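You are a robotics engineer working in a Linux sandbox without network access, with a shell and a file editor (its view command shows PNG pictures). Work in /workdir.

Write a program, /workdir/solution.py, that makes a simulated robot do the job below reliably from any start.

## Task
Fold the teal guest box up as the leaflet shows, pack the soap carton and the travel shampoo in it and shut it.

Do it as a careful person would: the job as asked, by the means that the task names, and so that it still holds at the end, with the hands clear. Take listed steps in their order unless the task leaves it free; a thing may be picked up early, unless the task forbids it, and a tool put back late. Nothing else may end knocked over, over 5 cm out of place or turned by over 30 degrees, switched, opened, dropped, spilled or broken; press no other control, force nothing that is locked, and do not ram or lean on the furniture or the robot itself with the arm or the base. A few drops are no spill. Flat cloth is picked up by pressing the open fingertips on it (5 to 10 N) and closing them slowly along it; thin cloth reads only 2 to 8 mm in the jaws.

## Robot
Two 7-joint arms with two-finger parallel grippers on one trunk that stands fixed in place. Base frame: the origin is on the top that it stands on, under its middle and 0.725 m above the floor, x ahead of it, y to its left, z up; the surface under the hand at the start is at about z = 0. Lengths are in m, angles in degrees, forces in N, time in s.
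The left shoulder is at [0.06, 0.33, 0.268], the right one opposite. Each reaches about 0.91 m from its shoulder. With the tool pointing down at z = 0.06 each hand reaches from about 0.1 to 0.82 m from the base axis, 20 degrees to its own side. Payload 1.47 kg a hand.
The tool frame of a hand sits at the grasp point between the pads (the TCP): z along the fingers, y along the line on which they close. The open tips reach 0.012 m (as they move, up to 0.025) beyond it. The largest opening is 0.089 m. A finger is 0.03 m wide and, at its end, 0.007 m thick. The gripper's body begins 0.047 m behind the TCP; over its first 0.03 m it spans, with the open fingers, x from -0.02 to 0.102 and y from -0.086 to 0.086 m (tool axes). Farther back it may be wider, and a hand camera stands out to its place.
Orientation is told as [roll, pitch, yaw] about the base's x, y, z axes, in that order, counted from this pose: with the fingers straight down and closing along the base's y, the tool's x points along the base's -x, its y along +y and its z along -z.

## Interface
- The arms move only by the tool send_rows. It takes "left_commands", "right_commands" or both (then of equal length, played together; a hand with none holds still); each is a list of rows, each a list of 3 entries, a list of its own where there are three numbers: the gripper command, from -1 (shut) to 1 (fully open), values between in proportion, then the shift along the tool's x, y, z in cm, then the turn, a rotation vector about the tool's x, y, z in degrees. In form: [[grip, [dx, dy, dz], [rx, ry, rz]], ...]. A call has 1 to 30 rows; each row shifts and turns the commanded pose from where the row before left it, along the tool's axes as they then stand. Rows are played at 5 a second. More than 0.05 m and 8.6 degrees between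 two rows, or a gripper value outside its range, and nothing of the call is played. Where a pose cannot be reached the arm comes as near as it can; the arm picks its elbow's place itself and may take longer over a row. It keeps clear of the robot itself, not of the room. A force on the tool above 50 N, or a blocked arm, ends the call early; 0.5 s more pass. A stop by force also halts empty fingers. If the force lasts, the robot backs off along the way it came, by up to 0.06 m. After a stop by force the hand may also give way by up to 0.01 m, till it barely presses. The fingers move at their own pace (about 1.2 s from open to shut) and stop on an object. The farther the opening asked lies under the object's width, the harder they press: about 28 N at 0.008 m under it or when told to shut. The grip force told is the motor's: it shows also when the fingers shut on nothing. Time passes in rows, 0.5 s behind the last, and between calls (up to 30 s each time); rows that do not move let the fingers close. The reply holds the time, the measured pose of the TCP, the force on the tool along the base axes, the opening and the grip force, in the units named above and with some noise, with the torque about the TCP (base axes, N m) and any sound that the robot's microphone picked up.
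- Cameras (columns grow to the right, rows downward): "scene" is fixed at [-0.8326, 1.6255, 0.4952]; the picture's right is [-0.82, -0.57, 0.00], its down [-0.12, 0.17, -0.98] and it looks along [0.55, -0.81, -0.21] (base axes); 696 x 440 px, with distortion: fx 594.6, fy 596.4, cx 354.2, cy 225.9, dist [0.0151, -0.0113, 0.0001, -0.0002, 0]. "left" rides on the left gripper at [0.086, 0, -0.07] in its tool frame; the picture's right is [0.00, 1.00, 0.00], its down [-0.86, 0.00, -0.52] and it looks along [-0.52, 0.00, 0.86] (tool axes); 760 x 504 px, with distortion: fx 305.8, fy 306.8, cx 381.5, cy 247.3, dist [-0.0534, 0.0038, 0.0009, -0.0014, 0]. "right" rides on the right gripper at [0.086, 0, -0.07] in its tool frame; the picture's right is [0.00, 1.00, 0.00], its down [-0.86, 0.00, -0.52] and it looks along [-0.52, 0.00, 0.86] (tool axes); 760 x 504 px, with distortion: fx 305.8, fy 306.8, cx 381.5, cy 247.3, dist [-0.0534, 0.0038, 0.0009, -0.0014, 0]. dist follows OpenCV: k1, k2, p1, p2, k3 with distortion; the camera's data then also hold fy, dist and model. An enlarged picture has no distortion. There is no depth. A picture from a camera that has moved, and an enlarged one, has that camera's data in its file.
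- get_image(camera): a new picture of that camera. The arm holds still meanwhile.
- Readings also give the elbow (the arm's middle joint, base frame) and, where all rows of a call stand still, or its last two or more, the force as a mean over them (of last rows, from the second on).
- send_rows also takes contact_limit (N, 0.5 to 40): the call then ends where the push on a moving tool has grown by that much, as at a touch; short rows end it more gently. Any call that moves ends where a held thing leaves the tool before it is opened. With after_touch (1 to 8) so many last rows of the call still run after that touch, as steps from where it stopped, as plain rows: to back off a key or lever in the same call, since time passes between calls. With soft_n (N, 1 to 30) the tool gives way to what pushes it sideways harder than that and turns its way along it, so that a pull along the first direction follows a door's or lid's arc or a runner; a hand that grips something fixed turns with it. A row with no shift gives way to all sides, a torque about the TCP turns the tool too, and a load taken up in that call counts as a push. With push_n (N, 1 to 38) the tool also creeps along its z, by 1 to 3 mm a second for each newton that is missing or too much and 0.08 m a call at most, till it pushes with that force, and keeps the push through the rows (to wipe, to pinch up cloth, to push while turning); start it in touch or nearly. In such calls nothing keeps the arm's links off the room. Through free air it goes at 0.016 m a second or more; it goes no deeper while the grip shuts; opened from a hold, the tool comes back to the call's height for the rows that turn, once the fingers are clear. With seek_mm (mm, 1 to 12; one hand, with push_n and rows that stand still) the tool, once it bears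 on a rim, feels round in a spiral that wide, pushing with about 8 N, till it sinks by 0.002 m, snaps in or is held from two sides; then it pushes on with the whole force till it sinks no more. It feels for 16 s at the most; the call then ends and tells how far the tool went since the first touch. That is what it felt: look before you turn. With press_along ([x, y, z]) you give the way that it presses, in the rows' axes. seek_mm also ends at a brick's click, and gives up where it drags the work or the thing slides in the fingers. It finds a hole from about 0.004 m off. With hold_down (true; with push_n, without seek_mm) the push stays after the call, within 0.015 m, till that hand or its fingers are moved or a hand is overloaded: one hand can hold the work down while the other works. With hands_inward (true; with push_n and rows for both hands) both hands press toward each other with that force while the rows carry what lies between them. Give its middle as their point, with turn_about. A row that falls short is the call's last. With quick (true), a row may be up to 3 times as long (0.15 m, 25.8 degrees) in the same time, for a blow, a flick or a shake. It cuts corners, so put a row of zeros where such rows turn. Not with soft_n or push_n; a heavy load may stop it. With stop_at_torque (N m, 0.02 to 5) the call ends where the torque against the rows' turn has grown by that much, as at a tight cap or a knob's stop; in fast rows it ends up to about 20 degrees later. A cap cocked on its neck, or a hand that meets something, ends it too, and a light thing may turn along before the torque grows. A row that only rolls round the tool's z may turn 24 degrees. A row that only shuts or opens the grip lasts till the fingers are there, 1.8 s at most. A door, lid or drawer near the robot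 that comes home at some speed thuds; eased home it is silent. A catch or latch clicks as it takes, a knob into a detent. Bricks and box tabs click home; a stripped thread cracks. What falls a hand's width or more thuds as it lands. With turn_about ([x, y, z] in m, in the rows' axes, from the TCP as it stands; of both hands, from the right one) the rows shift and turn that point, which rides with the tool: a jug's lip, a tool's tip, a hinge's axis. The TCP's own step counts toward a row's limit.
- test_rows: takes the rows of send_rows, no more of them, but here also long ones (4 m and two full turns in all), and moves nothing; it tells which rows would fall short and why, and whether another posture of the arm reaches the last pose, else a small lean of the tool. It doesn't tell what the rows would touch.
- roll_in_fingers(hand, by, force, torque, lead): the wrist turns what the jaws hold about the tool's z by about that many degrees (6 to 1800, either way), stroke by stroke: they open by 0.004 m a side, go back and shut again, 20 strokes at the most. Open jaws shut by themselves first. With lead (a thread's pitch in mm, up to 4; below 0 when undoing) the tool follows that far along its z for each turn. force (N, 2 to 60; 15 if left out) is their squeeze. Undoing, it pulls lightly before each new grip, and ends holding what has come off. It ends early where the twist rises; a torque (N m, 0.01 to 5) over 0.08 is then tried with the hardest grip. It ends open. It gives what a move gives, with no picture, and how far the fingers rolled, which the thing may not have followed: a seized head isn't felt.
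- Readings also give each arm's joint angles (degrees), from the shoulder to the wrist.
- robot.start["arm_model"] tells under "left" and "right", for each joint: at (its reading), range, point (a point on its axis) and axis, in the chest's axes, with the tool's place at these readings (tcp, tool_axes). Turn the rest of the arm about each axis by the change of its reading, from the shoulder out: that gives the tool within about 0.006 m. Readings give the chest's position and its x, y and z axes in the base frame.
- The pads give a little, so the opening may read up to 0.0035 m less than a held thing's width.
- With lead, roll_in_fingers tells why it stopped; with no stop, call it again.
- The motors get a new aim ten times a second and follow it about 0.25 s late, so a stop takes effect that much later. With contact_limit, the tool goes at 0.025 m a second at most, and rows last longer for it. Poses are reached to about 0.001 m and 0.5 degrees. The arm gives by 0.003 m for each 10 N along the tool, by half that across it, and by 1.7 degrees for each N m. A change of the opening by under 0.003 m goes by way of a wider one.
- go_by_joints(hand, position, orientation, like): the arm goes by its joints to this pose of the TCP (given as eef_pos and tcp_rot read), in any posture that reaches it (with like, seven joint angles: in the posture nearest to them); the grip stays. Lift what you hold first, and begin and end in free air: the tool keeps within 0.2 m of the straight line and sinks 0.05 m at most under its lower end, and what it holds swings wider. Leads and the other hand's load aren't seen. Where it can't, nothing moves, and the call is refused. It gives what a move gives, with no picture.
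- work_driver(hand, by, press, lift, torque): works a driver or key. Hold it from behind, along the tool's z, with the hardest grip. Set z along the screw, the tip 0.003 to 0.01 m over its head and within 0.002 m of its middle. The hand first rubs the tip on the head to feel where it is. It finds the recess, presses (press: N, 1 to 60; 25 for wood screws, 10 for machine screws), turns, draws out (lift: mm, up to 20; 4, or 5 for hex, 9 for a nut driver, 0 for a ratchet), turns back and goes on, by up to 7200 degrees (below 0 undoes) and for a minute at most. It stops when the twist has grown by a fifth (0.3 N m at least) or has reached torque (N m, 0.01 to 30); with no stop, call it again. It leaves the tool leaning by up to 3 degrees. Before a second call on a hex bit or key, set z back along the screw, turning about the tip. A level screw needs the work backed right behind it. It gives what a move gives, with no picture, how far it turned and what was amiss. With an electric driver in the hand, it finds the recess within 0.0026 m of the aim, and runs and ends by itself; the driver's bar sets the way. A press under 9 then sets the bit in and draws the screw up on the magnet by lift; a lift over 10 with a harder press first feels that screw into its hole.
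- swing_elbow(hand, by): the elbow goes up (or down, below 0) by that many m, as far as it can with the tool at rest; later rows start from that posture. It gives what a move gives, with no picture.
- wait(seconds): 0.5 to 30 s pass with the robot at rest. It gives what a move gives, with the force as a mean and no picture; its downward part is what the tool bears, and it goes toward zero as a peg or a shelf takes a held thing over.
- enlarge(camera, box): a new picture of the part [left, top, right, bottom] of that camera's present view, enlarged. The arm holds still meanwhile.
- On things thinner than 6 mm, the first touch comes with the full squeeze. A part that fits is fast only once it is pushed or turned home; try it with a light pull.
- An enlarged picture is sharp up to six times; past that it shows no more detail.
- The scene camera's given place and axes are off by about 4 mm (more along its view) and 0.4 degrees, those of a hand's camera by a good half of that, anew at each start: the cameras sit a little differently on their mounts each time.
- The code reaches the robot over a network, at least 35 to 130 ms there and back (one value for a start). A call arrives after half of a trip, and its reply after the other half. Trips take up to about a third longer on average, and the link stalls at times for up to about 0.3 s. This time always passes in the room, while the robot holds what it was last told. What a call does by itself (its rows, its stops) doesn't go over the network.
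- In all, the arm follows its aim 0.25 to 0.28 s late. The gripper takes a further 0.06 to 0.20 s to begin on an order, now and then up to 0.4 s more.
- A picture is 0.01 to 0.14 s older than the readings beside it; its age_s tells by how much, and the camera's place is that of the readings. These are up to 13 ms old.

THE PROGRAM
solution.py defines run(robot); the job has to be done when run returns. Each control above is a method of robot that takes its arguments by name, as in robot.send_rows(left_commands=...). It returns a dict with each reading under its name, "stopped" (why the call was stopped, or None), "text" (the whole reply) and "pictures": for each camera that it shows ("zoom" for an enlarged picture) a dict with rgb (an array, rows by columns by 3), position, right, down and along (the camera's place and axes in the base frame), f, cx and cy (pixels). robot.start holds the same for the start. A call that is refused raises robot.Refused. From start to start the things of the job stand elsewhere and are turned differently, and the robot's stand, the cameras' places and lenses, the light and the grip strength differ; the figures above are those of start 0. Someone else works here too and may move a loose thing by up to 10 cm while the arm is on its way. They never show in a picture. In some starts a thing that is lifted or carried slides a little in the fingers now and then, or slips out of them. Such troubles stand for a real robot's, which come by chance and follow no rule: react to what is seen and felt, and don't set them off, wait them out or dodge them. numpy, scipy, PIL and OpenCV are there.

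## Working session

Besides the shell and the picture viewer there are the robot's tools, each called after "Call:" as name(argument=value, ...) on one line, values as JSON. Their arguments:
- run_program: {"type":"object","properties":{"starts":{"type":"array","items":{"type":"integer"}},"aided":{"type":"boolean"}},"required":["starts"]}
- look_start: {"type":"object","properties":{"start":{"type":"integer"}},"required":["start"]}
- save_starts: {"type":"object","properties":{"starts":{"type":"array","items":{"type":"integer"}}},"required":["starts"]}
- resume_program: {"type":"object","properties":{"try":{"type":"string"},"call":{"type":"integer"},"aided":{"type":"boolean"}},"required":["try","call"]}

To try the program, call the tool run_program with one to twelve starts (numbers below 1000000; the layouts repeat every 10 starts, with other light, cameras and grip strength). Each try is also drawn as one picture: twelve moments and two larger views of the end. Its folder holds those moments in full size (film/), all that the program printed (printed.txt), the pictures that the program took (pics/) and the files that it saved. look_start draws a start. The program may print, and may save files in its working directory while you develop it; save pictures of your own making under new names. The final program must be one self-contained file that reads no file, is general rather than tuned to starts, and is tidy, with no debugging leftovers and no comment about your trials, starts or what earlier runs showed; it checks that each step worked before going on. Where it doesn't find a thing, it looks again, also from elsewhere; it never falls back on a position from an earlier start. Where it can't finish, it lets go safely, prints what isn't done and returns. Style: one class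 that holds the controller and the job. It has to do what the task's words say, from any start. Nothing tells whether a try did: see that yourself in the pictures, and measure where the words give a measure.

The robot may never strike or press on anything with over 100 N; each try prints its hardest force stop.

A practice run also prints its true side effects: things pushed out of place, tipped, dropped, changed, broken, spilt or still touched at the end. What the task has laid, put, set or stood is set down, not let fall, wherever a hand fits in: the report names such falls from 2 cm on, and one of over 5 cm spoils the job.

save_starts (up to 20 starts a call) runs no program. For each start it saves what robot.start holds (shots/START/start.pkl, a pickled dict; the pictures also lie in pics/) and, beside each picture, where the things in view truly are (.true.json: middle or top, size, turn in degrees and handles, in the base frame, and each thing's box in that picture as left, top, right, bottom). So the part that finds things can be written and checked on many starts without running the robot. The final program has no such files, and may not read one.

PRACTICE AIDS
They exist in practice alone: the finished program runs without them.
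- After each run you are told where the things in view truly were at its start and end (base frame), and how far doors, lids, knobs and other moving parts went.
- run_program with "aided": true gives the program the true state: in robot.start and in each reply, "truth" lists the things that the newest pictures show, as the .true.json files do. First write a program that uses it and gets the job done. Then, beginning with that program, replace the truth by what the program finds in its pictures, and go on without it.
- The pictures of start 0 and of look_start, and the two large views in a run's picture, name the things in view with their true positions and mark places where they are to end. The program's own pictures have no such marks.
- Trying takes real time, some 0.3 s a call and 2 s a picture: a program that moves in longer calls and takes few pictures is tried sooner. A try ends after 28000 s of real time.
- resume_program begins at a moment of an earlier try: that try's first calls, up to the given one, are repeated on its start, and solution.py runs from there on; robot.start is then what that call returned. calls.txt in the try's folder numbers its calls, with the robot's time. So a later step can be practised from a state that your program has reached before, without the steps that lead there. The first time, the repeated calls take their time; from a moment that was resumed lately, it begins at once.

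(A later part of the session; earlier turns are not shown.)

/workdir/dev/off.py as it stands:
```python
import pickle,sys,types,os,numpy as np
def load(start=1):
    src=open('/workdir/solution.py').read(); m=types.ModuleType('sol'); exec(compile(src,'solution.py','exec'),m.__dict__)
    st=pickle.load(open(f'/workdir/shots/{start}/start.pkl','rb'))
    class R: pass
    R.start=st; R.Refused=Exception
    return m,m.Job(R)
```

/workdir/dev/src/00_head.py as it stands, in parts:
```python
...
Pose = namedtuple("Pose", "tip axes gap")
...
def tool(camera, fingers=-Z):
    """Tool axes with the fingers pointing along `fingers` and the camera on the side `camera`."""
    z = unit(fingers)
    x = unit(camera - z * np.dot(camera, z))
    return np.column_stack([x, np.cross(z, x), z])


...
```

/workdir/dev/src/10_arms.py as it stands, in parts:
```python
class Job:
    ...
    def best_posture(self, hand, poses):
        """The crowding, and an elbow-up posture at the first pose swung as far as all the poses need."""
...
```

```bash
                place = middle + frame @ (tip - Y * 0.07)
                place[0] -= max(0.0, place[0] + ((corners - tip) @ frame.T)[:, 0].max() - FRONT_LIMIT) * (share < 1)
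                poses.append(Pose(place + Z * 0.001, frame @ axes, 0.0))
            options.append(poses[:-1] + [poses[-1]._replace(tip=end + Z * 0.001)])
        return options

    def handle_grasps(self, name):
        if name == "front":
            places, along = [self.at(u, -HALF_V, 29) for u in (-55, 0, 55)], self.axes[:, 0]
        else:
            places, along = [self.at(name[1] * 88.5, 85, 25)], self.axes[:, 1]
        return [(hand, Pose(place, tool(camera), 0.0)) for hand in HANDS for place in places for camera in (along, -along)]

    def carry(self, name, x):
        """Takes a raised flap in the fingers and slides the blank by it to `x`, the lid towards the robot."""
        centre, plans = np.array([x, self.work_y, 0.0]), []
        for hand in HANDS:
            self.rise(hand, 0.08)
        for hand, grasp in self.handle_grasps(name):
            for poses in self.carried_poses(grasp, centre, 90):
                poses = [self.swung(grasp, name, self.resting_lean(name)), grasp] + poses
                merit = self.ease(hand, [pose.tip for pose in poses]).min()
                if merit > -0.05 and len(poses) < 26:
                    merit = min(merit, -self.best_posture(hand, poses)[0])
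                else:
                    merit -= 1
                plans.append((min(merit, 0.01) - 0.0003 * len(poses), hand, poses))
        merit, hand, poses = max(plans, key=lambda plan: plan[0])
        self.log('   <carry', hand, merit, len(poses))  #dbg
        self.make_room(hand, *[pose.tip for pose in poses])
        self.pinch(hand, poses[0], poses[1:], gap=0.06)
        raised = self.aim[hand].tip[2] - poses[0].tip[2]
        self.move(hand, *[lifted(pose, raised) for pose in poses[1:]], lifted(poses[-1], raised - 0.001), speed=0.08, spin=25)
        self.set_frame(centre, 90)
        self.let_go(hand, 0.05, name)
        self.look(hand)

    def stands_at(self, x, within=0.012):
        return (np.linalg.norm(self.centre[:2] - [x, self.work_y]) < within
                and abs(wrap(heading(self.axes[:, 0]) - 90)) < 300 * within)

    def raise_a_handle(self):
        """One step towards a creased front wall: drag the blank, raise a flap, or turn the blank by one."""
        for ear in (("back ear", 1), ("back ear", -1)):
            if self.folds[ear] > 40 and self.folds["front"] < 12 and not self.stands_at(FLAT_WORK, 0.025):
                return self.carry(ear, FLAT_WORK)
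        name, shift = self.first_handle()
        if shift is not None and not self.stands_at(FLAT_WORK, 0.025):
            return self.drag(shift)
        if self.stands_at(FLAT_WORK, 0.025):
            name = "front"
        self.crease_till_it_stays(name, self.fold_flap)

    def crease_front_wall(self):
        self.repeat(self.raise_a_handle, lambda: self.folds["front"] >= CREASES["front"][1],
                    "the front wall could not be raised", tries=12)

    def bring_to(self, x):
        self.repeat(lambda: self.carry("front", x), lambda: self.stands_at(x), "the blank could not be slid into place")

    def front_grasp(self, side):
        return Pose(self.at(side * 60, -HALF_V, 29), tool(side * self.axes[:, 0]), 0.0)

    def sweep_front_ear(self, name, angle):
        """One hand holds the front wall upright while the other creases its ear right round against it."""
        side, poses = name[1], []
        hand, holder = HANDS[side < 0], HANDS[side > 0]
        upright, lean = self.front_grasp(-side), self.resting_lean("front")
        self.make_room(holder, upright.tip)
        self.pinch(holder, self.swung(upright, "front", lean), [upright])
        self.move(holder, self.swung(self.aim[holder], "front", -lean), spin=25)
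        for reached in np.linspace(min(self.folds[name], 70) - 15, angle, 16):
            along, normal = np.array([cosd(reached), sind(reached)]), np.array([sind(reached), -cosd(reached)])
            u, v = np.array([88.5, -HALF_V]) + 27 * along + stand_off(normal) * normal
            poses.append(Pose(self.at(side * u, v, 20), tool(side * self.axes[:, 0]), 0.0))
        self.travel(hand, poses[0], 0.08, then=poses)
        self.move(hand, *poses[1:], speed=0.06)
        self.peek('swept', hand)  #dbg
        back = [pose for pose in poses[-2::-1] if np.dot(pose.tip - self.at(side * 112, 0), side * self.axes[:, 0]) < 0]
        self.move(hand, *back, Pose(self.at(side * 128, -38, 20), poses[0].axes, 0.0), speed=0.06)
        self.rise(hand, 0.08)
        self.folds[name] = springs_back_to(angle)
        if self.folds["front ear", -side] > 60:
            self.move(holder, self.shifted(holder, X * (BOX_WORK - self.centre[0])), speed=0.06)
            self.centre[0] = BOX_WORK
        self.let_go(holder, 0.04, "front")
        self.look(holder)

    def crease_front_ears(self):
        self.bring_to(FRONT_WORK)
        for side in (1, -1):
            self.crease_till_it_stays(("front ear", side), self.sweep_front_ear)

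    def crease_side_flaps(self):
        for side in (1, -1):
            for flap in ("back ear", "inner"):
                self.bring_to(BOX_WORK)
                self.crease_till_it_stays((flap, side), self.fold_flap)
        for hand in HANDS:
            self.rise(hand, 0.08)

E
python3 - <<'E'
p='/workdir/dev/src/00_head.py'; s=open(p).read()
s=s.replace('''def kind(name):''','''def lifted(pose, height):
    return pose._replace(tip=pose.tip + Z * height)


def stand_off(normal):
    """How far (mm) the axis of shut fingers is from a card that they touch; `normal` is in the tool's x, y."""
    x, y = np.abs(normal)
    return CARD / 2 + max(15 * x + 4 * y, 6 * x + 12.5 * y)


def kind(name):''')
open(p,'w').write(s)
E
cat > dev/src/50_walls.py <<'E'
    # ------------------------------------------------------------------ setting up the walls

    def ear_grasp(self, side, wall, lean, camera):
        """A pinch on a back ear with the back wall at the angle `wall` and the hand leaning forward."""
        tip = self.on_panel(("back ear", side), [side * 114.5, 85.3, CARD / 2], folds={"back": wall, ("back ear", side): 90}).tip
        return Pose(tip, turn(self.axes[:, 0], lean) @ tool(camera * self.axes[:, 1]), 0.0)

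    def raise_back(self, side):
        """Swings the back wall up by its ears, hand over hand. The hand opposite `side` keeps hold."""
        first, second = HANDS[side < 0], HANDS[side > 0]
        start = np.clip(self.folds["back"], 0, 40)
        lower = [self.ear_grasp(side, wall, wall - 5, 1) for wall in np.linspace(start, 45, 10)]
        upper = [self.ear_grasp(-side, wall, wall - 63, -1) for wall in np.linspace(45, 90, 10)]
        self.make_room(first, self.at(0, 0))
        self.pinch(first, lower[0], lower, gap=0.035)
        self.move(first, *lower[1:], spin=20)
        self.folds.update(back=45.0, lid=-50.0)
        self.pinch(second, upper[0], upper, gap=0.035)
        self.let_go(first)
        self.rise(first, 0.12)
        self.move(second, *upper[1:], spin=20)
        self.folds.update(back=89.0, lid=-40.0)

    def lift_side(self, side):
        """Creases an outer wall by its standing inner wall, so that a finger can get under it."""
        hand, name = HANDS[side < 0], ("outer", side)
        poses = []
        for angle in (self.folds[name], 10, 20, 30, 42, 42, 42, 30, 18):
            corner = self.on_panel(name, [side * 153.6, 0, CARD / 2], folds={name: angle}).tip
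            axes = turn(self.axes[:, 1], -side * min(angle, 27)) @ tool(-self.axes[:, 1])
            poses.append(Pose(corner - axes[:, 2] * 0.029, axes, 0.0))
        self.pinch(hand, poses[0], poses, gap=0.04)
        self.move(hand, *poses[1:], spin=25)
        self.let_go(hand)
        self.folds[name] = 14.0

    def straddle(self, side, outer, lean, gap):
        """A pose over a side wall, given the outer fingertip's place (u, z) and the lean outward."""
        half = 500 * gap
        tip = self.at(side * (outer[0] - half * cosd(lean)), 0, outer[1] + half * sind(lean))
        return Pose(tip, turn(self.axes[:, 1], side * lean) @ tool(-self.axes[:, 1]), gap)

    def side_grasp(self, side):
        return self.straddle(side, (HALF_U - 2.35, 28), 0, 0.0)

    def roll_side(self, side):
        """One finger raises the outer wall; the other presses the inner wall down till its tabs lock."""
        hand, raising = HANDS[side < 0], []
        for angle in np.linspace(12, 89, 14):
            lean = np.interp(angle, [12, 60], [15, 28])
            slope = max(angle, 90 - lean)
            u = HALF_U + WALL * cosd(angle) - 11 * cosd(slope) + 1.0
            z = CARD / 2 + WALL * sind(angle) - 11 * sind(slope)
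            raising.append(self.straddle(side, (u, max(z, 3)), lean, OPEN))
        entry = [self.straddle(side, place, 15, OPEN) for place in ((172, 85), (172, 30), (160, 3))]
        closing = [self.straddle(side, (93, z), lean, gap) for z, lean, gap in
                   ((56, 33, OPEN), (56, 33, 0.046), (50, 16, 0.043), (43, 0, 0.039), (32, 0, 0.026), (28, 0, 0.014))]
        self.travel(hand, entry[0], 0.09, then=entry[1:] + raising + closing)
        self.move(hand, *entry[1:], speed=0.08)
        self.move(hand, *raising, speed=0.04)
        self.move(hand, *closing[:2], closing[1], speed=0.04, spin=20)
        self.peek('outer up', hand)  #dbg
        for pose in closing[2:]:  #dbg
            if self.move(hand, pose, pose, speed=0.03, spin=20): break  #dbg
            self.peek('closing', hand)  #dbg
        self.move(hand, *[self.side_grasp(side)] * 4, speed=0.03)
        self.peek('shut', hand)  #dbg
        self.lock_trials(hand, side)  #dbg
        self.folds.update({("outer", side): 90.0, ("rim", side): 90.0, ("inner", side): 90.0})

    def set_up_walls(self):
        side = 1 if self.work_y >= 0 else -1
        first, second = HANDS[side < 0], HANDS[side > 0]
        self.raise_back(side)
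        self.lift_side(side)
        self.roll_side(side)
        self.let_go(first, 0.03)
        self.look(first)
        self.move(first, self.side_grasp(side)._replace(gap=0.03), speed=0.1)
        self.grip_card(first)
        self.let_go(second)
        self.lift_side(-side)
        self.roll_side(-side)
        for hand in (second, first):
            self.let_go(hand, 0.03)
        self.look(second)

E
cat > dev/src/60_items.py <<'E'
    # ------------------------------------------------------------------ soap and shampoo

    def item_grasp(self, name, camera, lean):
        """A grasp across an item's width with the camera over one end, the hand leaning along the item."""
        centre, yaw = self.items[name]
        along = turn(Z, yaw) @ X
        height = 0.011 if lean == 0 else 0.003 + FINGER / 2 * abs(sind(lean))
        return Pose(np.r_[centre[:2], height], turn(np.cross(Z, along), lean) @ tool(camera * along), ITEMS[name][1] + 0.03)

    def easiest_grasp(self, name):
        """The hand, and the camera's end and the lean as `item_grasp` takes them."""
        plans = []
        for hand in HANDS:
            for camera in (1, -1):
                for lean in (0, 15, -15, 30, -30):
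                    pose = self.item_grasp(name, camera, lean)
                    wrist, camera_at = pose.tip - pose.axes[:, 2] * 0.3, pose.tip + pose.axes @ [0.1, 0, -0.1]
                    own, other = (np.linalg.norm((wrist - self.shoulder(h))[:2]) for h in (hand, OTHER[hand]))
                    bodies = [np.linalg.norm((camera_at - self.shoulder(h))[:2]) - 0.13 for h in HANDS]
                    merit = min(own - 0.22, other - 0.22, *bodies, np.linalg.norm(camera_at[:2]) - 0.1,
                                np.linalg.norm(wrist[:2] + 0.04 * X[:2]) - 0.14, SIDE[hand] * pose.tip[1] + 0.05,
                                0.002 * (160 - abs(self.wrist_angle(hand, pose))), 0.02)
                    plans.append((merit - 0.0004 * abs(lean) - 0.03 * own, hand, camera, lean))
        return max(plans)[1:]

    def pick(self, name):
        """Lifts an item. Returns the hand, the grasp and its lean."""
        hand, camera, lean = self.easiest_grasp(name)
        grasp = self.item_grasp(name, camera, lean)
        self.log('   <pick', name, hand, camera, lean)  #dbg
        self.make_room(hand, grasp.tip)
        self.travel(hand, lifted(grasp, 0.08), 0.1, then=[grasp])
        self.check_item(hand, name)
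        grasp = self.item_grasp(name, camera, lean)
        self.move(hand, lifted(grasp, 0.04), grasp, speed=0.08)
        self.set_gap(hand, ITEMS[name][1] - 0.01)
        self.rise(hand, 0.05)
        self.check_held(hand, name)
        return hand, grasp, lean

    def check_held(self, hand, name):
        if self.width(hand) < ITEMS[name][1] - 0.007:
            raise Failed(f"the {name} is not in the fingers")

    def set_down(self, name, hand, pose, height):
        """Carries the held item at `height` to where the hand's pose is `pose`, and lets go once it stands."""
        pose = pose._replace(gap=self.aim[hand].gap)
        self.make_room(hand, pose.tip)
        self.travel(hand, lifted(pose, height - pose.tip[2]), height, then=[pose])
        self.check_held(hand, name)
        self.peek('held', hand)  #dbg
        self.touch_down(hand, floor=pose.tip[2] - 0.004, speed=0.025)
        if self.measured(hand).tip[2] > pose.tip[2] + 0.008:
            raise Failed(f"the {name} met something on its way down")
        self.set_gap(hand, ITEMS[name][1] + 0.006)
        self.items[name] = np.r_[pose.tip[:2], ITEMS[name][2] / 2], heading(pose.axes[:, 0])
        self.rise(hand, 0.1)
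        self.look(hand)

    def put_aside(self, name, hand, grasp):
        place, poses = np.array([0.27, SIDE[hand] * 0.345, grasp.tip[2]]), []
        for camera in (Y, -Y):
            axes = turn(Z, heading(camera) - heading(grasp.axes[:, 0])) @ grasp.axes
            poses.append(Pose(place, axes, 0.0))
        self.set_down(name, hand, min(poses, key=lambda pose: abs(self.wrist_angle(hand, pose))), 0.05)

    def in_the_way(self, name):
        return abs(self.items[name][0][1]) < 0.33 and self.items[name][0][0] > 0.08

    def clear_place(self):
        for name in ITEMS:
            self.repeat(lambda: self.put_aside(name, *self.pick(name)[:2]), lambda: not self.in_the_way(name),
                        f"the {name} could not be put aside")

    def packed(self, name):
        u, v, _ = 1000 * self.axes.T @ (self.items[name][0] - self.centre)
        return abs(u) < 60 and abs(v) < 30

    def pack_one(self, name):
        hand, grasp, lean = self.pick(name)
        if lean:
            return self.put_aside(name, hand, grasp)
        others = [self.axes[:, 0] @ (self.items[other][0] - self.centre) for other in ITEMS if self.packed(other)]
        side = -np.sign(others[0]) if others else SIDE[hand]
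        place = self.at(side * (55 - 500 * ITEMS[name][1]), 1.5, CARD + 1000 * grasp.tip[2])
        self.set_down(name, hand, Pose(place, tool(-self.axes[:, 1]), 0.0), 0.09)

    def pack(self):
        for name in ITEMS:
            self.repeat(lambda: self.pack_one(name), lambda: self.packed(name), f"the {name} could not be packed", tries=5)

E
cat > dev/src/70_lid.py <<'E'
    # ------------------------------------------------------------------ the lid

    def lid_lean(self):
        """How far the lid leans forward from upright."""
        return self.folds["back"] + self.folds["lid"] - 90

    def leaning(self, lean, tuck=0.0):
        return {"lid": 90 - self.folds["back"] + lean, "tuck": tuck}

    def tuck_grasp(self, side, lean=0.0, tuck=0.0):
        axes = tool(side * X, -Y * cosd(10) - side * X * sind(10))
        return self.on_panel("tuck", [side * 52, 261, CARD / 2], axes, self.leaning(lean, tuck))

    def take_lid(self, side):
        """A finger behind the tuck flap's edge stands the lid upright; then the hand pinches the flap."""
        hand, upright, poses = HANDS[side < 0], self.tuck_grasp(side), []
        for lean in np.linspace(min(self.lid_lean(), -10) - 7, 0, 8):
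            gap = np.interp(lean, [-25, 0], [OPEN, 0.03])
            edge = self.on_panel("tuck", [side * 52, 284, 0], folds=self.leaning(lean)).tip
            poses.append(Pose(edge - self.axes[:, 1] * gap / 2 - Z * 0.023, upright.axes, gap))
        self.make_room(hand, upright.tip)
        self.travel(hand, poses[0], 0.25, then=poses)
        self.move(hand, *poses[1:], upright, speed=0.06)
        self.grip_card(hand)
        self.folds.update(self.leaning(0))

    def sweep_wing(self, name, angle):
        """Creases a wing of the upright lid right round against it; past square the hand turns with it."""
        side, poses = name[1], []
        hand = HANDS[side < 0]
        outward, forward = side * self.axes[:, 0], -self.axes[:, 1]
        hinge = self.on_panel("lid", [side * 82.5, 192, CARD / 2]).tip
        for reached in np.linspace(min(self.folds[name], 70) - 15, angle, 18):
            along = outward * cosd(reached) + forward * sind(reached)
            normal = outward * sind(reached) - forward * cosd(reached)
            axes = tool(outward if reached < 90 else normal)
            poses.append(Pose(hinge + (30 * along + stand_off(normal @ axes[:, :2]) * normal) / 1000, axes, 0.0))
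        outside = Pose(hinge + outward * 0.06 + forward * 0.03, poses[0].axes, 0.0)
        self.travel(hand, poses[0], 0.2, then=poses)
        self.move(hand, *poses[1:], speed=0.06, spin=30)
        self.peek('swept', hand)  #dbg
        back = [pose for pose in poses[-2::-1] if np.dot(pose.axes[:, 0], outward) < 0.999]
        self.move(hand, *back, outside, speed=0.06, spin=30)
        self.rise(hand, 0.19)
        self.folds[name] = springs_back_to(angle)
        self.look(hand)

    def crease_lid_flaps(self):
        side = 1 if self.work_y >= 0 else -1
        first, second = HANDS[side < 0], HANDS[side > 0]
        self.overview(second)
        self.take_lid(-side)
        self.crease_till_it_stays(("wing", side), self.sweep_wing)
        creasing = [self.tuck_grasp(side, -48 * share, 86 * share) for share in np.linspace(0, 1, 10)]
        self.pinch(first, creasing[0], creasing, gap=0.035)
        self.let_go(second)
        self.crease_till_it_stays(("wing", -side), self.sweep_wing)
        self.make_room(first, creasing[-1].tip)
        self.move(first, *creasing[1:], creasing[-1], creasing[-1], speed=0.06, spin=20)
        self.peek('tuck', first)  #dbg
        self.move(first, self.tuck_grasp(side, -42, 65), self.tuck_grasp(side, -36, 45), speed=0.06, spin=20)
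        self.let_go(first, 0.05)
        self.folds.update(self.leaning(-36, 44))
        self.overview(first)

    def lid_presser(self, side, lean):
        """Shut fingers behind the lid, or on it once it leans forward."""
        axes = turn(self.axes[:, 1], side * 12) @ tool(-self.axes[:, 1])
        if lean < 0:
            touch = self.on_panel("lid", [side * 50, 231, 0], folds=self.leaning(lean)).tip - Z * 0.02
        else:
            touch = self.on_panel("lid", [side * 50, 211, 0], folds=self.leaning(lean)).tip
        return Pose(touch + self.axes[:, 1] * FINGER / 2, axes, 0.0)

    def tuck_pusher(self, side, tuck):
        """Shut fingers whose narrow side meets the tuck flap's edge, with the lid ajar."""
        edge = self.on_panel("tuck", [side * 45, 284, 0], folds=self.leaning(AJAR, tuck)).tip
        lean = np.clip(38 - (tuck + AJAR - 90), 0, 25)
        axes = turn(self.axes[:, 1], side * 12) @ turn(self.axes[:, 0], -lean) @ tool(self.axes[:, 1])
        overlap = min(0.014, edge[2] - 0.0635)
        return Pose(edge - axes[:, 0] * FINGER / 2 + axes[:, 2] * overlap, axes, 0.0)

    def shut_lid(self):
        """One hand lowers the lid; the other bends the tuck flap in behind the front wall."""
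        side = 1 if self.work_y >= 0 else -1
        presser, pusher = HANDS[side < 0], HANDS[side > 0]
        lowering = [self.lid_presser(side, lean) for lean in np.linspace(min(self.lid_lean(), 0) - 10, AJAR, 14)]
        self.make_room(presser, self.at(0, 0))
        self.travel(presser, lowering[0], 0.24, then=lowering + [self.lid_presser(side, 90)])
        self.move(presser, *lowering[1:], speed=0.06)
        self.folds.update(self.leaning(AJAR, self.folds["tuck"]))
        self.look(presser)
        bending = [self.tuck_pusher(-side, tuck) for tuck in np.linspace(self.folds["tuck"], 110, 12)]
        before = bending[0]._replace(tip=bending[0].tip - self.axes[:, 1] * 0.008)
        self.travel(pusher, before, 0.14, then=bending)
        self.move(pusher, *bending, bending[-1], speed=0.03, spin=20)
        self.peek('bent', presser)  #dbg
        self.move(presser, *[self.lid_presser(side, lean) for lean in (62, 66, 69)], speed=0.03)
        self.peek('entered', presser)  #dbg
        self.move(pusher, self.shifted(pusher, -self.axes[:, 1] * 0.02 + Z * 0.01), speed=0.05)
        self.rise(pusher, 0.1)
        self.move(presser, *[self.lid_presser(side, lean) for lean in (76, 82, 87, 92)], speed=0.025, contact_limit=6)
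        self.peek('pressed', presser)  #dbg
        self.rise(presser, 0.1)
        self.folds.update(self.leaning(90, 90))
        self.park(pusher)
        self.overview(presser)

E
cat > dev/src/30_look.py <<'E'
    # ------------------------------------------------------------------ looking

    def check_box(self, hand):
        """Looks at the box just before touching it, and gives the step up if it has been moved."""
        before = [self.at(u, v) for u in (-150, 150) for v in (-100, 100)]
        self.look(hand)
        after = [self.at(u, v) for u in (-150, 150) for v in (-100, 100)]
        if np.linalg.norm(np.subtract(after, before), axis=1).max() > 0.015:
            raise Failed("the box is not where it was")

    def check_item(self, hand, name):
        centre, yaw = self.items[name]
        self.look(hand)
        turned = wrap(2 * (self.items[name][1] - yaw)) / 2
        self.items[name] = self.items[name][0], yaw + turned
        if np.linalg.norm(self.items[name][0] - centre) > 0.025 or abs(turned) > 15:
            raise Failed(f"the {name} is not where it was")

    def overview(self, hand):
        pose = Pose(np.array([0.29, self.centre[1] + SIDE[hand] * 0.06, 0.26]), tool(X), OPEN)
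        self.make_room(hand, pose.tip)
        self.travel(hand, pose, 0.26)
        self.look(hand)

    def survey(self):
        for place, camera in (((0.26, 0.16, 0.24), lambda side: X), ((0.24, 0.14, 0.22), lambda side: side * Y)):
            for hand in sorted(HANDS, key=lambda hand: SIDE[hand] * self.aim[hand].tip[1]):
                pose = Pose(np.array(place) * [1, SIDE[hand], 1], tool(camera(SIDE[hand])), OPEN)
                self.travel(hand, pose, self.aim[hand].tip[2])
            for hand in HANDS:
                self.look(hand)
        for hand in HANDS:
            if self.room[hand] > 0.55:
                self.travel(hand, Pose(np.array([0.29, SIDE[hand] * 0.48, 0.26]), tool(X), OPEN), 0.26)
                self.look(hand)

E
cat > dev/src/80_job.py <<'E'
    # ------------------------------------------------------------------ the job

    def repeat(self, action, done, trouble, tries=3):
        """Does `action` till `done()` holds, and stands back for a new look after each mishap."""
        for _ in range(tries):
            if done():
                return
            try:
                action()
            except Failed as mishap:
                print(f"Trying again: {mishap}.")
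                self.recover()
        if not done():
            raise GiveUp(trouble)

    def recover(self):
        for hand in HANDS:
            self.resync(hand)
            if 0.0008 < self.width(hand) < 0.01:
                self.set_gap(hand, 0.035)
            self.rise(hand, 0.1)

    def steps(self):
        return [("find the box, the soap and the shampoo", self.survey),
                ("clear the work place", self.clear_place),
                ("crease the front wall", self.crease_front_wall),
                ("crease the front ears", self.crease_front_ears),
                ("crease the back ears and the inner walls", self.crease_side_flaps),
                ("set up and lock the walls", self.set_up_walls),
                ("pack the soap and the shampoo", self.pack),
                ("crease the lid's flaps", self.crease_lid_flaps),
                ("shut the lid", self.shut_lid)]
E
python3 - <<'E'
def sub(f,a,b,n=1):
    p='/workdir/dev/src/'+f; s=open(p).read(); assert a in s,(f,a); open(p,'w').write(s.replace(a,b,n))
sub('00_head.py','''    """A step did not work, even when tried again."""
''','''    """A step did not work and may be tried again."""


class GiveUp(Exception):
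    """A step did not work, even when tried again."""
''')
sub('00_head.py','ITEMS = {','AJAR = 57                   # the lid leans this far from upright while its tuck flap is bent in\nITEMS = {')
sub('10_arms.py','def touch_down(self, hand, floor=-0.003):','def touch_down(self, hand, floor=-0.003, speed=0.015):')
sub('10_arms.py','speed=0.015, contact_limit=3)','speed=speed, contact_limit=3)')
p='/workdir/dev/src/90_dbg.py'; s=open(p).read()
a=s.index('    def look(self)'); b=s.index('    def angles(')
s=s[:a]+'''    def look(self, hand):
        import sys
        f = sys._getframe(1); tag = f.f_code.co_name
        if tag in ('check_box', 'check_item', 'overview'): tag += '<' + f.f_back.f_code.co_name
        self.peek(tag, hand); self.true_box()
    def peek(self, tag, cam):
        import pickle, os
        r = self.robot.get_image(camera=cam); c = dict(r['pictures'][cam]); rgb = c.pop('rgb')
        os.makedirs('looks', exist_ok=True)
        cv2.imwrite(f'looks/{self.robot.n:03d}.png', rgb[..., ::-1], [cv2.IMWRITE_PNG_COMPRESSION, 1])
        pickle.dump(dict(tag=tag, hand=cam, cam=c, truth=r.get('truth'), known=dict(self.truth), centre=self.centre, axes=self.axes, folds=dict(self.folds), items=dict(self.items),
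                         poses={h: tuple(self.measured(h)) for h in HANDS}, joints={h: self.joints(h) for h in HANDS}), open(f'looks/{self.robot.n:03d}.pkl', 'wb'))
        self.angles(r, tag)
    def true_folds(self):
        keep = self.centre, self.axes, dict(self.folds), dict(self.items); self.true_box(); f = self.folds
        self.centre, self.axes, self.folds, self.items = keep
        return f
    def lock_trials(self, hand, side):
        def locked():
            self.set_gap(hand, 0.022); self.peek('opened', hand); f = self.true_folds()
            return min(f['rim', side], f['inner', side], f['outer', side]) > 78 and f['rim', side] + f['inner', side] + f['outer', side] > 264
        g = self.side_grasp(side)
        if locked(): return
        self.move(hand, lifted(g, 0.006)._replace(gap=0.022)); self.set_gap(hand, 0.003)
        self.move(hand, lifted(g, -0.002)._replace(gap=0.003), speed=0.01); self.peek('pulled light', hand)
        if locked(): return print('LOCK by light pull')
        self.move(hand, lifted(g, -0.02)._replace(gap=0.022)); self.set_gap(hand, 0.0); self.peek('low pinch', hand)
        if locked(): return print('LOCK by low pinch')
        self.move(hand, lifted(g, 0.004)._replace(gap=0.022)); self.set_gap(hand, 0.0)
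        self.move(hand, lifted(g, -0.006), speed=0.01); self.peek('pulled hard', hand)
        if locked(): return print('LOCK by hard pull')
        print('NO LOCK')
'''+s[b:]
a=s.index('    def show('); s=s[:a]
s=s.replace("        t = self.truth['teal guest box']; self.set_frame","        if FAKE: return\n        t = self.truth['teal guest box']; self.set_frame")
s=s.replace("s.n = CALL0","s.n = 0")
open(p,'w').write(s)
open('/workdir/dev/build.py','w').write('''#!/usr/bin/env python3
"""build.py main.py : dev build;  build.py --final : final build"""
import sys,glob,os
os.chdir('/workdir')
final=sys.argv[1]=='--final'
out=''
for f in sorted(glob.glob('dev/src/[0-8]*.py')): out+=open(f).read()
if final:
    out=''.join(l for l in out.splitlines(True) if not l.rstrip().endswith('#dbg'))
    out=out.rstrip('\\n')+'\\n\\n\\ndef run(robot):\\n    Job(robot).do()\\n'
else:
    out+=open('dev/src/90_dbg.py').read()+'\\nFAKE = False\\n'+open(sys.argv[1]).read()
open('solution.py','w').write(out); compile(out,'solution.py','exec'); print(len(out.splitlines()),'lines')
''')
open('/workdir/dev/e.py','w').write('''
import os, re, sys, traceback
def run(robot):
    m = re.search(r'start(\\d+)', os.getcwd()); start = int(m[1]) if m else 0
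    CREASES['front'] = ({7: 157, 17: 163, 27: 169}.get(start, 163), 76, 100)
    CREASES['front ear'] = (168, 70, 100); CREASES['wing'] = (166, 75, 100); CREASES['back ear'] = (161, 78, 100)
    j = Job(robot); j.true_box()
    try:
        for what, f in j.steps():
            f(); j.log('   <%d> DONE' % j.robot.n, what); last = what
    except Exception as e:
        j.log(traceback.format_exc()); print('FAILED', what, j.robot.n, repr(e))
''')
E
python3 dev/build.py dev/e.py
cat > dev/fake.py <<'E'
"""Kinematic stand-in: runs solution.py on predictions only; reports crowding, hand clearance."""
import pickle,sys,types,os,json,glob,time,numpy as np
from scipy.spatial.transform import Rotation as Rot
def truth(start):
    seen={}
    for f in glob.glob(f'/workdir/shots/{start}/pics/*.true.json'):
        d=json.load(open(f))
        for t in d.get('things',d): seen[t['name']]=t
    seen.setdefault('travel shampoo',dict(centre=[0.084,-0.207,0.011],yaw=100.))
    return seen
# hand outline boxes in tool frame from the shut tip: (x0,x1,y,z0,z1)
def hand_points(pose,m):
    g=pose.gap/2; t=m.tcp_of(pose); P=[]
    for x0,x1,y,z0,z1 in ((-15,15,1000*g+12,-17,20),(-15,15,52+760*g,-52,-37),(-21,21,50,-90,-52),(-37,37,45,-150,-90),(75,110,25,-102,-62),(-58,-35,22,-122,-75),(-43,43,43,-290,-150)):
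        for x in np.linspace(x0,x1,4):
            for yy in np.linspace(-y,y,6):
                for z in np.linspace(z0,z1,3 if z1-z0<70 else 7): P.append((x,yy,z))
    return t+np.array(P)/1000@pose.axes.T
class Fake:
    Refused=type('Refused',(Exception,),{})
    def __init__(s,start,m):
        s.start=pickle.load(open(f'/workdir/shots/{start}/start.pkl','rb')); s.m=m; s.t=0; s.k=None; s.notes={}
        s.k=m.Job(s); s.q={h:s.k.joints(h) for h in m.HANDS}; s.p={h:s.k.measured(h) for h in m.HANDS}; s.w={h:s.p[h].gap for h in m.HANDS}
    def where(s):
        f=sys._getframe(); n=[]
        while f:
            if f.f_code.co_filename=='solution.py' and f.f_code.co_name not in('play','move','g','run','once','repeat','<lambda>','crease_till_it_stays','by_joints'): n.append(f.f_code.co_name)
            f=f.f_back
        return '<'.join(n[:3])
    def note(s,k,v):
        k=(s.where(),k); s.notes[k]=max(s.notes.get(k,-9),v)
    def check(s,h):
        c=s.k.crowding(h,s.q[h])
        if c.max()>0.008: s.note(f'{h[0]} crowd{c.argmax()}',c.max())
        e=np.linalg.norm(s.k.chain(h,s.q[h])[0]-s.m.tcp_of(s.p[h]))
        if e>0.004: s.note(f'{h[0]} miss',e)
        if np.linalg.norm(s.p['left'].tip-s.p['right'].tip)<0.3:
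            from scipy.spatial import cKDTree
            d=cKDTree(hand_points(s.p['left'],s.m)).query(hand_points(s.p['right'],s.m))[0].min()
            if d<0.022: s.note('hands -dist',-d)
    def reply(s,stopped=None):
        r=dict(s.start); r['stopped']=stopped; r['text']=''; r['clock']=s.t
        for h in s.m.HANDS:
            r[h+'_eef_pos']=s.m.tcp_of(s.p[h]); r[h+'_tcp_rot']=Rot.from_matrix(s.p[h].axes@s.m.tool(-s.m.X).T).as_euler('xyz',degrees=True)
            w=s.p[h].gap; r[h+'_gripper_width']=0.002 if w<0.001 else w+0.008 if w in(0.042,0.032) or abs(w-0.042)<1e-6 or abs(w-0.032)<1e-6 else w
            r[h+'_joint angles']=s.q[h]; r[h+'_ft_force']=np.zeros(3)
        if 'press_against' in s.where():
            f=sys._getframe()
            while f.f_code.co_name!='press_against': f=f.f_back
            if f.f_locals['gone']>0.006: r[f.f_locals['hand']+'_ft_force']=-7*f.f_locals['direction']
        return r
    def send_rows(s,**kw):
        n=max(len(kw.get(h+'_commands',[])) for h in s.m.HANDS); assert 1<=n<=30
        for i in range(n):
            for h in s.m.HANDS:
                if h+'_commands' in kw:
                    g,d,r=kw[h+'_commands'][i]; assert np.linalg.norm(d)<=5 and np.linalg.norm(r)<=8.6,(d,r,s.where())
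                    p=s.p[h]; tcp=s.m.tcp_of(p)+p.axes@np.array(d)/100; ax=p.axes@Rot.from_rotvec(r,degrees=True).as_matrix(); gap=(g+1)/2*s.m.OPEN
                    s.p[h]=s.m.Pose(tcp+ax[:,2]*s.m.finger_length(gap),ax,gap); s.q[h]=s.k.solve(h,s.q[h],s.p[h],3); s.check(h)
        s.t+=0.2*n+0.65; return s.reply()
    def go_by_joints(s,hand,position,orientation,like):
        ax=Rot.from_euler('xyz',orientation,degrees=True).as_matrix()@s.m.tool(-s.m.X); gap=s.p[hand].gap; z0=s.p[hand].tip[2]
        goal=s.m.Pose(np.array(position)+ax[:,2]*s.m.finger_length(gap),ax,gap); q1=s.k.solve(hand,np.array(like),goal,6); q0=s.q[hand]
        for a in np.linspace(0,1,8)[1:]:
            s.q[hand]=q0+a*(q1-q0); t,f,_,_=s.k.chain(hand,s.q[hand]); s.p[hand]=s.m.Pose(t+f[:,2]*s.m.finger_length(gap),f,gap); s.check(hand)
            dip=min(z0,goal.tip[2])-s.p[hand].tip[2]
            if dip>0.012: s.note(hand[0]+' dip',dip)
        s.p[hand]=goal; s.t+=1+np.abs(q1-q0).max()/50; return s.reply()
def go(start):
    m=types.ModuleType('sol'); exec(compile(open('/workdir/solution.py').read(),'solution.py','exec'),m.__dict__); m.FAKE=True
    m.Job.peek=lambda *a:None; m.Job.look=lambda *a:None; m.Job.lock_trials=lambda *a:None
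    os.makedirs(f'/tmp/fake{start}',exist_ok=True); os.chdir(f'/tmp/fake{start}'); open('log.txt','w')
    r=Fake(start,m); j=m.Job(r); T=truth(start); j.set_frame(T['teal guest box']['centre'],T['teal guest box']['yaw'])
    j.items={k:(np.array(T[n]['centre']),T[n]['yaw']) for k,n in(('soap','soap carton'),('shampoo','travel shampoo'))}
    if hasattr(j,'survey_poses'): j.survey=lambda:None
    out=[]
    for what,f in j.steps():
        t0=time.process_time()
        try: f()
        except m.GiveUp as e: print('GIVEUP',what,e); break
        out.append(f'{r.t:.0f}')
    print(f'== {start} t=',' '.join(out),'calls',j.robot.n)
    print('  ',' '.join(l.strip() for l in open('log.txt') if '<carry' in l[:12] or '<pick' in l[:12]), 'drags',sum('touch_down<drag' in l for l in open('log.txt')))
    for (w,k),v in r.notes.items():
        if abs(v)>float(os.environ.get('TH',0.012)) or 'hands' in k: print('    ',w,k,f'{v:.3f}')
if __name__=='__main__':
    for a in sys.argv[1:]: go(int(a))
E
time python3 dev/fake.py 7 0
```

```text
1201 lines
GIVEUP pack the soap and the shampoo the soap could not be packed
== 7 t= 18 40 82 150 285 393 calls 252
   <pick soap right 1 30 <carry left 0.0088 4 <pick soap right 1 -30 <pick soap right 1 -30 <pick soap right 1 -30 <pick soap right 1 -30 <pick soap right 1 -30 drags 0
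     travel<survey r crowd0 0.102
     travel<survey l crowd0 0.115
     set_gap<travel<pick r crowd0 0.023
     travel<pick<clear_place r crowd0 0.020
     set_gap<travel<fold_flap l crowd0 0.023
     travel<fold_flap<raise_a_handle l crowd0 0.033
     travel<hold_down<fold_flap hands -dist -0.002
     fold_flap<raise_a_handle<crease_front_wall hands -dist -0.020
     travel<park<make_room hands -dist -0.003
     travel<park<make_room l crowd0 0.012
     sweep_front_ear<crease_front_ears hands -dist -0.013
     fold_flap<crease_side_flaps hands -dist -0.016
     travel<fold_flap<crease_side_flaps r crowd0 0.017
     travel<pinch<raise_back l dip 0.015
     travel<pinch<raise_back r crowd1 0.016
     lift_side<set_up_walls hands -dist -0.004
GIVEUP pack the soap and the shampoo the shampoo could not be packed
== 0 t= 21 45 173 240 341 447 calls 284
   <pick shampoo right 1 0 <carry left -0.011599999999999989 22 <carry left 0.0088 4 <pick soap left -1 0 <pick shampoo right 1 -30 <pick shampoo right 1 -30 <pick shampoo right 1 -30 <pick shampoo right 1 -30 <pick shampoo right 1 -30 drags 1
     travel<survey r crowd0 0.023
     set_gap<travel<pick r crowd0 0.023
     travel<pick<clear_place r crowd0 0.019
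     rise<set_down<put_aside r crowd3 0.016
     set_gap<travel<fold_flap r crowd3 0.016
     press_against<lever<fold_flap hands -dist -0.019
     lever<fold_flap<raise_a_handle hands -dist -0.012
     fold_flap<raise_a_handle<crease_front_wall hands -dist -0.002
     travel<park<make_room r dip 0.015
     travel<hold_down<fold_flap hands -dist -0.012
     sweep_front_ear<crease_front_ears hands -dist -0.013
     fold_flap<crease_side_flaps hands -dist -0.016
     lift_side<set_up_walls hands -dist -0.004
real	0m48.594s
user	0m47.983s
sys	0m0.313s
```

```bash
cd /workdir && cat > /tmp/t2.py <<'E'
import sys; sys.path.insert(0,'/workdir/dev')
import off,numpy as np
m,j=off.load(7)
for cam in ('X','Y','-Y','X+Y'):
  c={'X':m.X,'Y':m.Y,'-Y':-m.Y,'X+Y':m.X+m.Y}[cam]
  for z in (0.2,0.26):
    print(cam,z,end=': ')
    for x,y in ((0.26,0.16),(0.3,0.16),(0.34,0.16),(0.34,0.22),(0.34,0.3),(0.29,0.06),(0.26,0.06),(0.26,0.0),(0.29,0.25),(0.29,0.42)):
        c0,q=j.best_posture('left',[m.Pose(np.array([x,y,z]),m.tool(c),m.OPEN)])
        print(f'{x},{y}:{c0:.3f}/{q[2]:.0f}',end=' ')
    print()
for x in (0.27,0.28,0.29):
  for z in (0.011,0.1,0.15):
    c0,q=j.best_posture('left',[m.Pose(np.array([x,0.345,z]),m.tool(m.Y),m.OPEN)]); print(x,z,round(c0,3),q.round())
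E
python3 /tmp/t2.py; grep -v "^   <" /tmp/fake7/log.txt | head -8 | cut -c1-200
```

```text
X 0.2: 0.26,0.16:0.000/38 0.3,0.16:-0.039/38 0.34,0.16:-0.008/28 0.34,0.22:-0.034/28 0.34,0.3:-0.029/15 0.29,0.06:-0.008/38 0.26,0.06:-0.026/46 0.26,0.0:-0.010/38 0.29,0.25:-0.039/28 0.29,0.42:-0.039/0 
X 0.26: 0.26,0.16:-0.005/28 0.3,0.16:-0.012/28 0.34,0.16:-0.016/28 0.34,0.22:-0.048/28 0.34,0.3:-0.037/15 0.29,0.06:-0.012/38 0.26,0.06:-0.006/38 0.26,0.0:-0.006/38 0.29,0.25:-0.006/15 0.29,0.42:-0.042/0 
Y 0.2: 0.26,0.16:0.000/38 0.3,0.16:-0.039/38 0.34,0.16:-0.008/28 0.34,0.22:-0.034/28 0.34,0.3:-0.029/15 0.29,0.06:-0.008/38 0.26,0.06:-0.026/46 0.26,0.0:-0.010/38 0.29,0.25:-0.039/28 0.29,0.42:-0.039/0 
Y 0.26: 0.26,0.16:-0.005/28 0.3,0.16:-0.012/28 0.34,0.16:-0.016/28 0.34,0.22:-0.048/28 0.34,0.3:-0.037/15 0.29,0.06:-0.012/38 0.26,0.06:-0.006/38 0.26,0.0:-0.006/38 0.29,0.25:-0.006/15 0.29,0.42:-0.042/0 
-Y 0.2: 0.26,0.16:0.000/38 0.3,0.16:-0.039/38 0.34,0.16:-0.008/28 0.34,0.22:-0.034/28 0.34,0.3:-0.029/15 0.29,0.06:-0.008/38 0.26,0.06:-0.026/46 0.26,0.0:-0.010/38 0.29,0.25:-0.039/28 0.29,0.42:-0.039/0 
-Y 0.26: 0.26,0.16:-0.005/28 0.3,0.16:-0.012/28 0.34,0.16:-0.016/28 0.34,0.22:-0.048/28 0.34,0.3:-0.037/15 0.29,0.06:-0.012/38 0.26,0.06:-0.006/38 0.26,0.0:-0.006/38 0.29,0.25:-0.006/15 0.29,0.42:-0.042/0 
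X+Y 0.2: 0.26,0.16:0.000/38 0.3,0.16:-0.039/38 0.34,0.16:-0.008/28 0.34,0.22:-0.034/28 0.34,0.3:-0.029/15 0.29,0.06:-0.008/38 0.26,0.06:-0.026/46 0.26,0.0:-0.010/38 0.29,0.25:-0.039/28 0.29,0.42:-0.039/0 
X+Y 0.26: 0.26,0.16:-0.005/28 0.3,0.16:-0.012/28 0.34,0.16:-0.016/28 0.34,0.22:-0.048/28 0.34,0.3:-0.037/15 0.29,0.06:-0.012/38 0.26,0.06:-0.006/38 0.26,0.0:-0.006/38 0.29,0.25:-0.006/15 0.29,0.42:-0.042/0 
0.27 0.011 -0.002 [-49. -37.  67. 176.  63.  39.  47.]
0.27 0.1 -0.005 [-27. -53.  28. 174.  26.  58.  67.]
0.27 0.15 -0.006 [ -4. -55.   0. 169.  -0.  66.  86.]
0.28 0.011 -0.005 [-51. -34.  67. 174.  60.  36.  48.]
0.28 0.1 -0.007 [-16. -46.  15. 174.  14.  53.  76.]
0.28 0.15 -0.005 [ -4. -52.   0. 168.  -0.  64.  86.]
0.29 0.011 -0.005 [-42. -23.  53. 174.  44.  27.  58.]
0.29 0.1 -0.01 [-16. -43.  15. 172.  13.  51.  77.]
0.29 0.15 -0.022 [-19. -50.  15. 166.  13.  63.  75.]
[1 4s] by_joints<travel<survey r p=[ 0.26  -0.16   0.323] b=[-140.1  -82.5  322.6] e=[0. 0. 0.]/0 F=[0. 0. 0.] w=88.9 j=[-51  28  13] 
[2 5s] travel<survey<go r p=[ 0.26 -0.16  0.24] b=[-140.1  -82.5  240. ] e=[0. 0. 0.]/0 F=[0. 0. 0.] w=89.0 j=[-54  33  12] 
[3 9s] by_joints<travel<survey l p=[0.26  0.16  0.329] b=[ 177.5 -121.5  328.9] e=[0. 0. 0.]/0 F=[0. 0. 0.] w=89.0 j=[-51  28  13] 
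[4 11s] travel<survey<go l p=[0.26 0.16 0.24] b=[ 177.5 -121.5  240. ] e=[0. 0. 0.]/0 F=[0. 0. 0.] w=89.0 j=[-54  33  12] 
[5 14s] by_joints<travel<survey l p=[0.24 0.14 0.24] b=[160.1 -99.3 240. ] e=[0. 0. 0.]/0 F=[0. 0. 0.] w=89.0 CROWD0=0.023 j=[-51  28 114] 
[6 15s] travel<survey<go l p=[0.24 0.14 0.22] b=[160.1 -99.3 220. ] e=[0. 0. 0.]/0 F=[0. 0. 0.] w=89.0 CROWD0=0.023 j=[-50  29 113] 
[7 18s] by_joints<travel<survey r p=[ 0.24 -0.14  0.24] b=[-117.8  -65.1  240. ] e=[0. 0. 0.]/0 F=[0. 0. 0.] w=89.0 CROWD0=0.023 j=[-51  28 114] 
[8 18s] travel<survey<go r p=[ 0.24 -0.14  0.22] b=[-117.8  -65.1  220. ] e=[0. 0. 0.]/0 F=[0. 0. 0.] w=89.0 CROWD0=0.022 j=[-50  29 113] 
```

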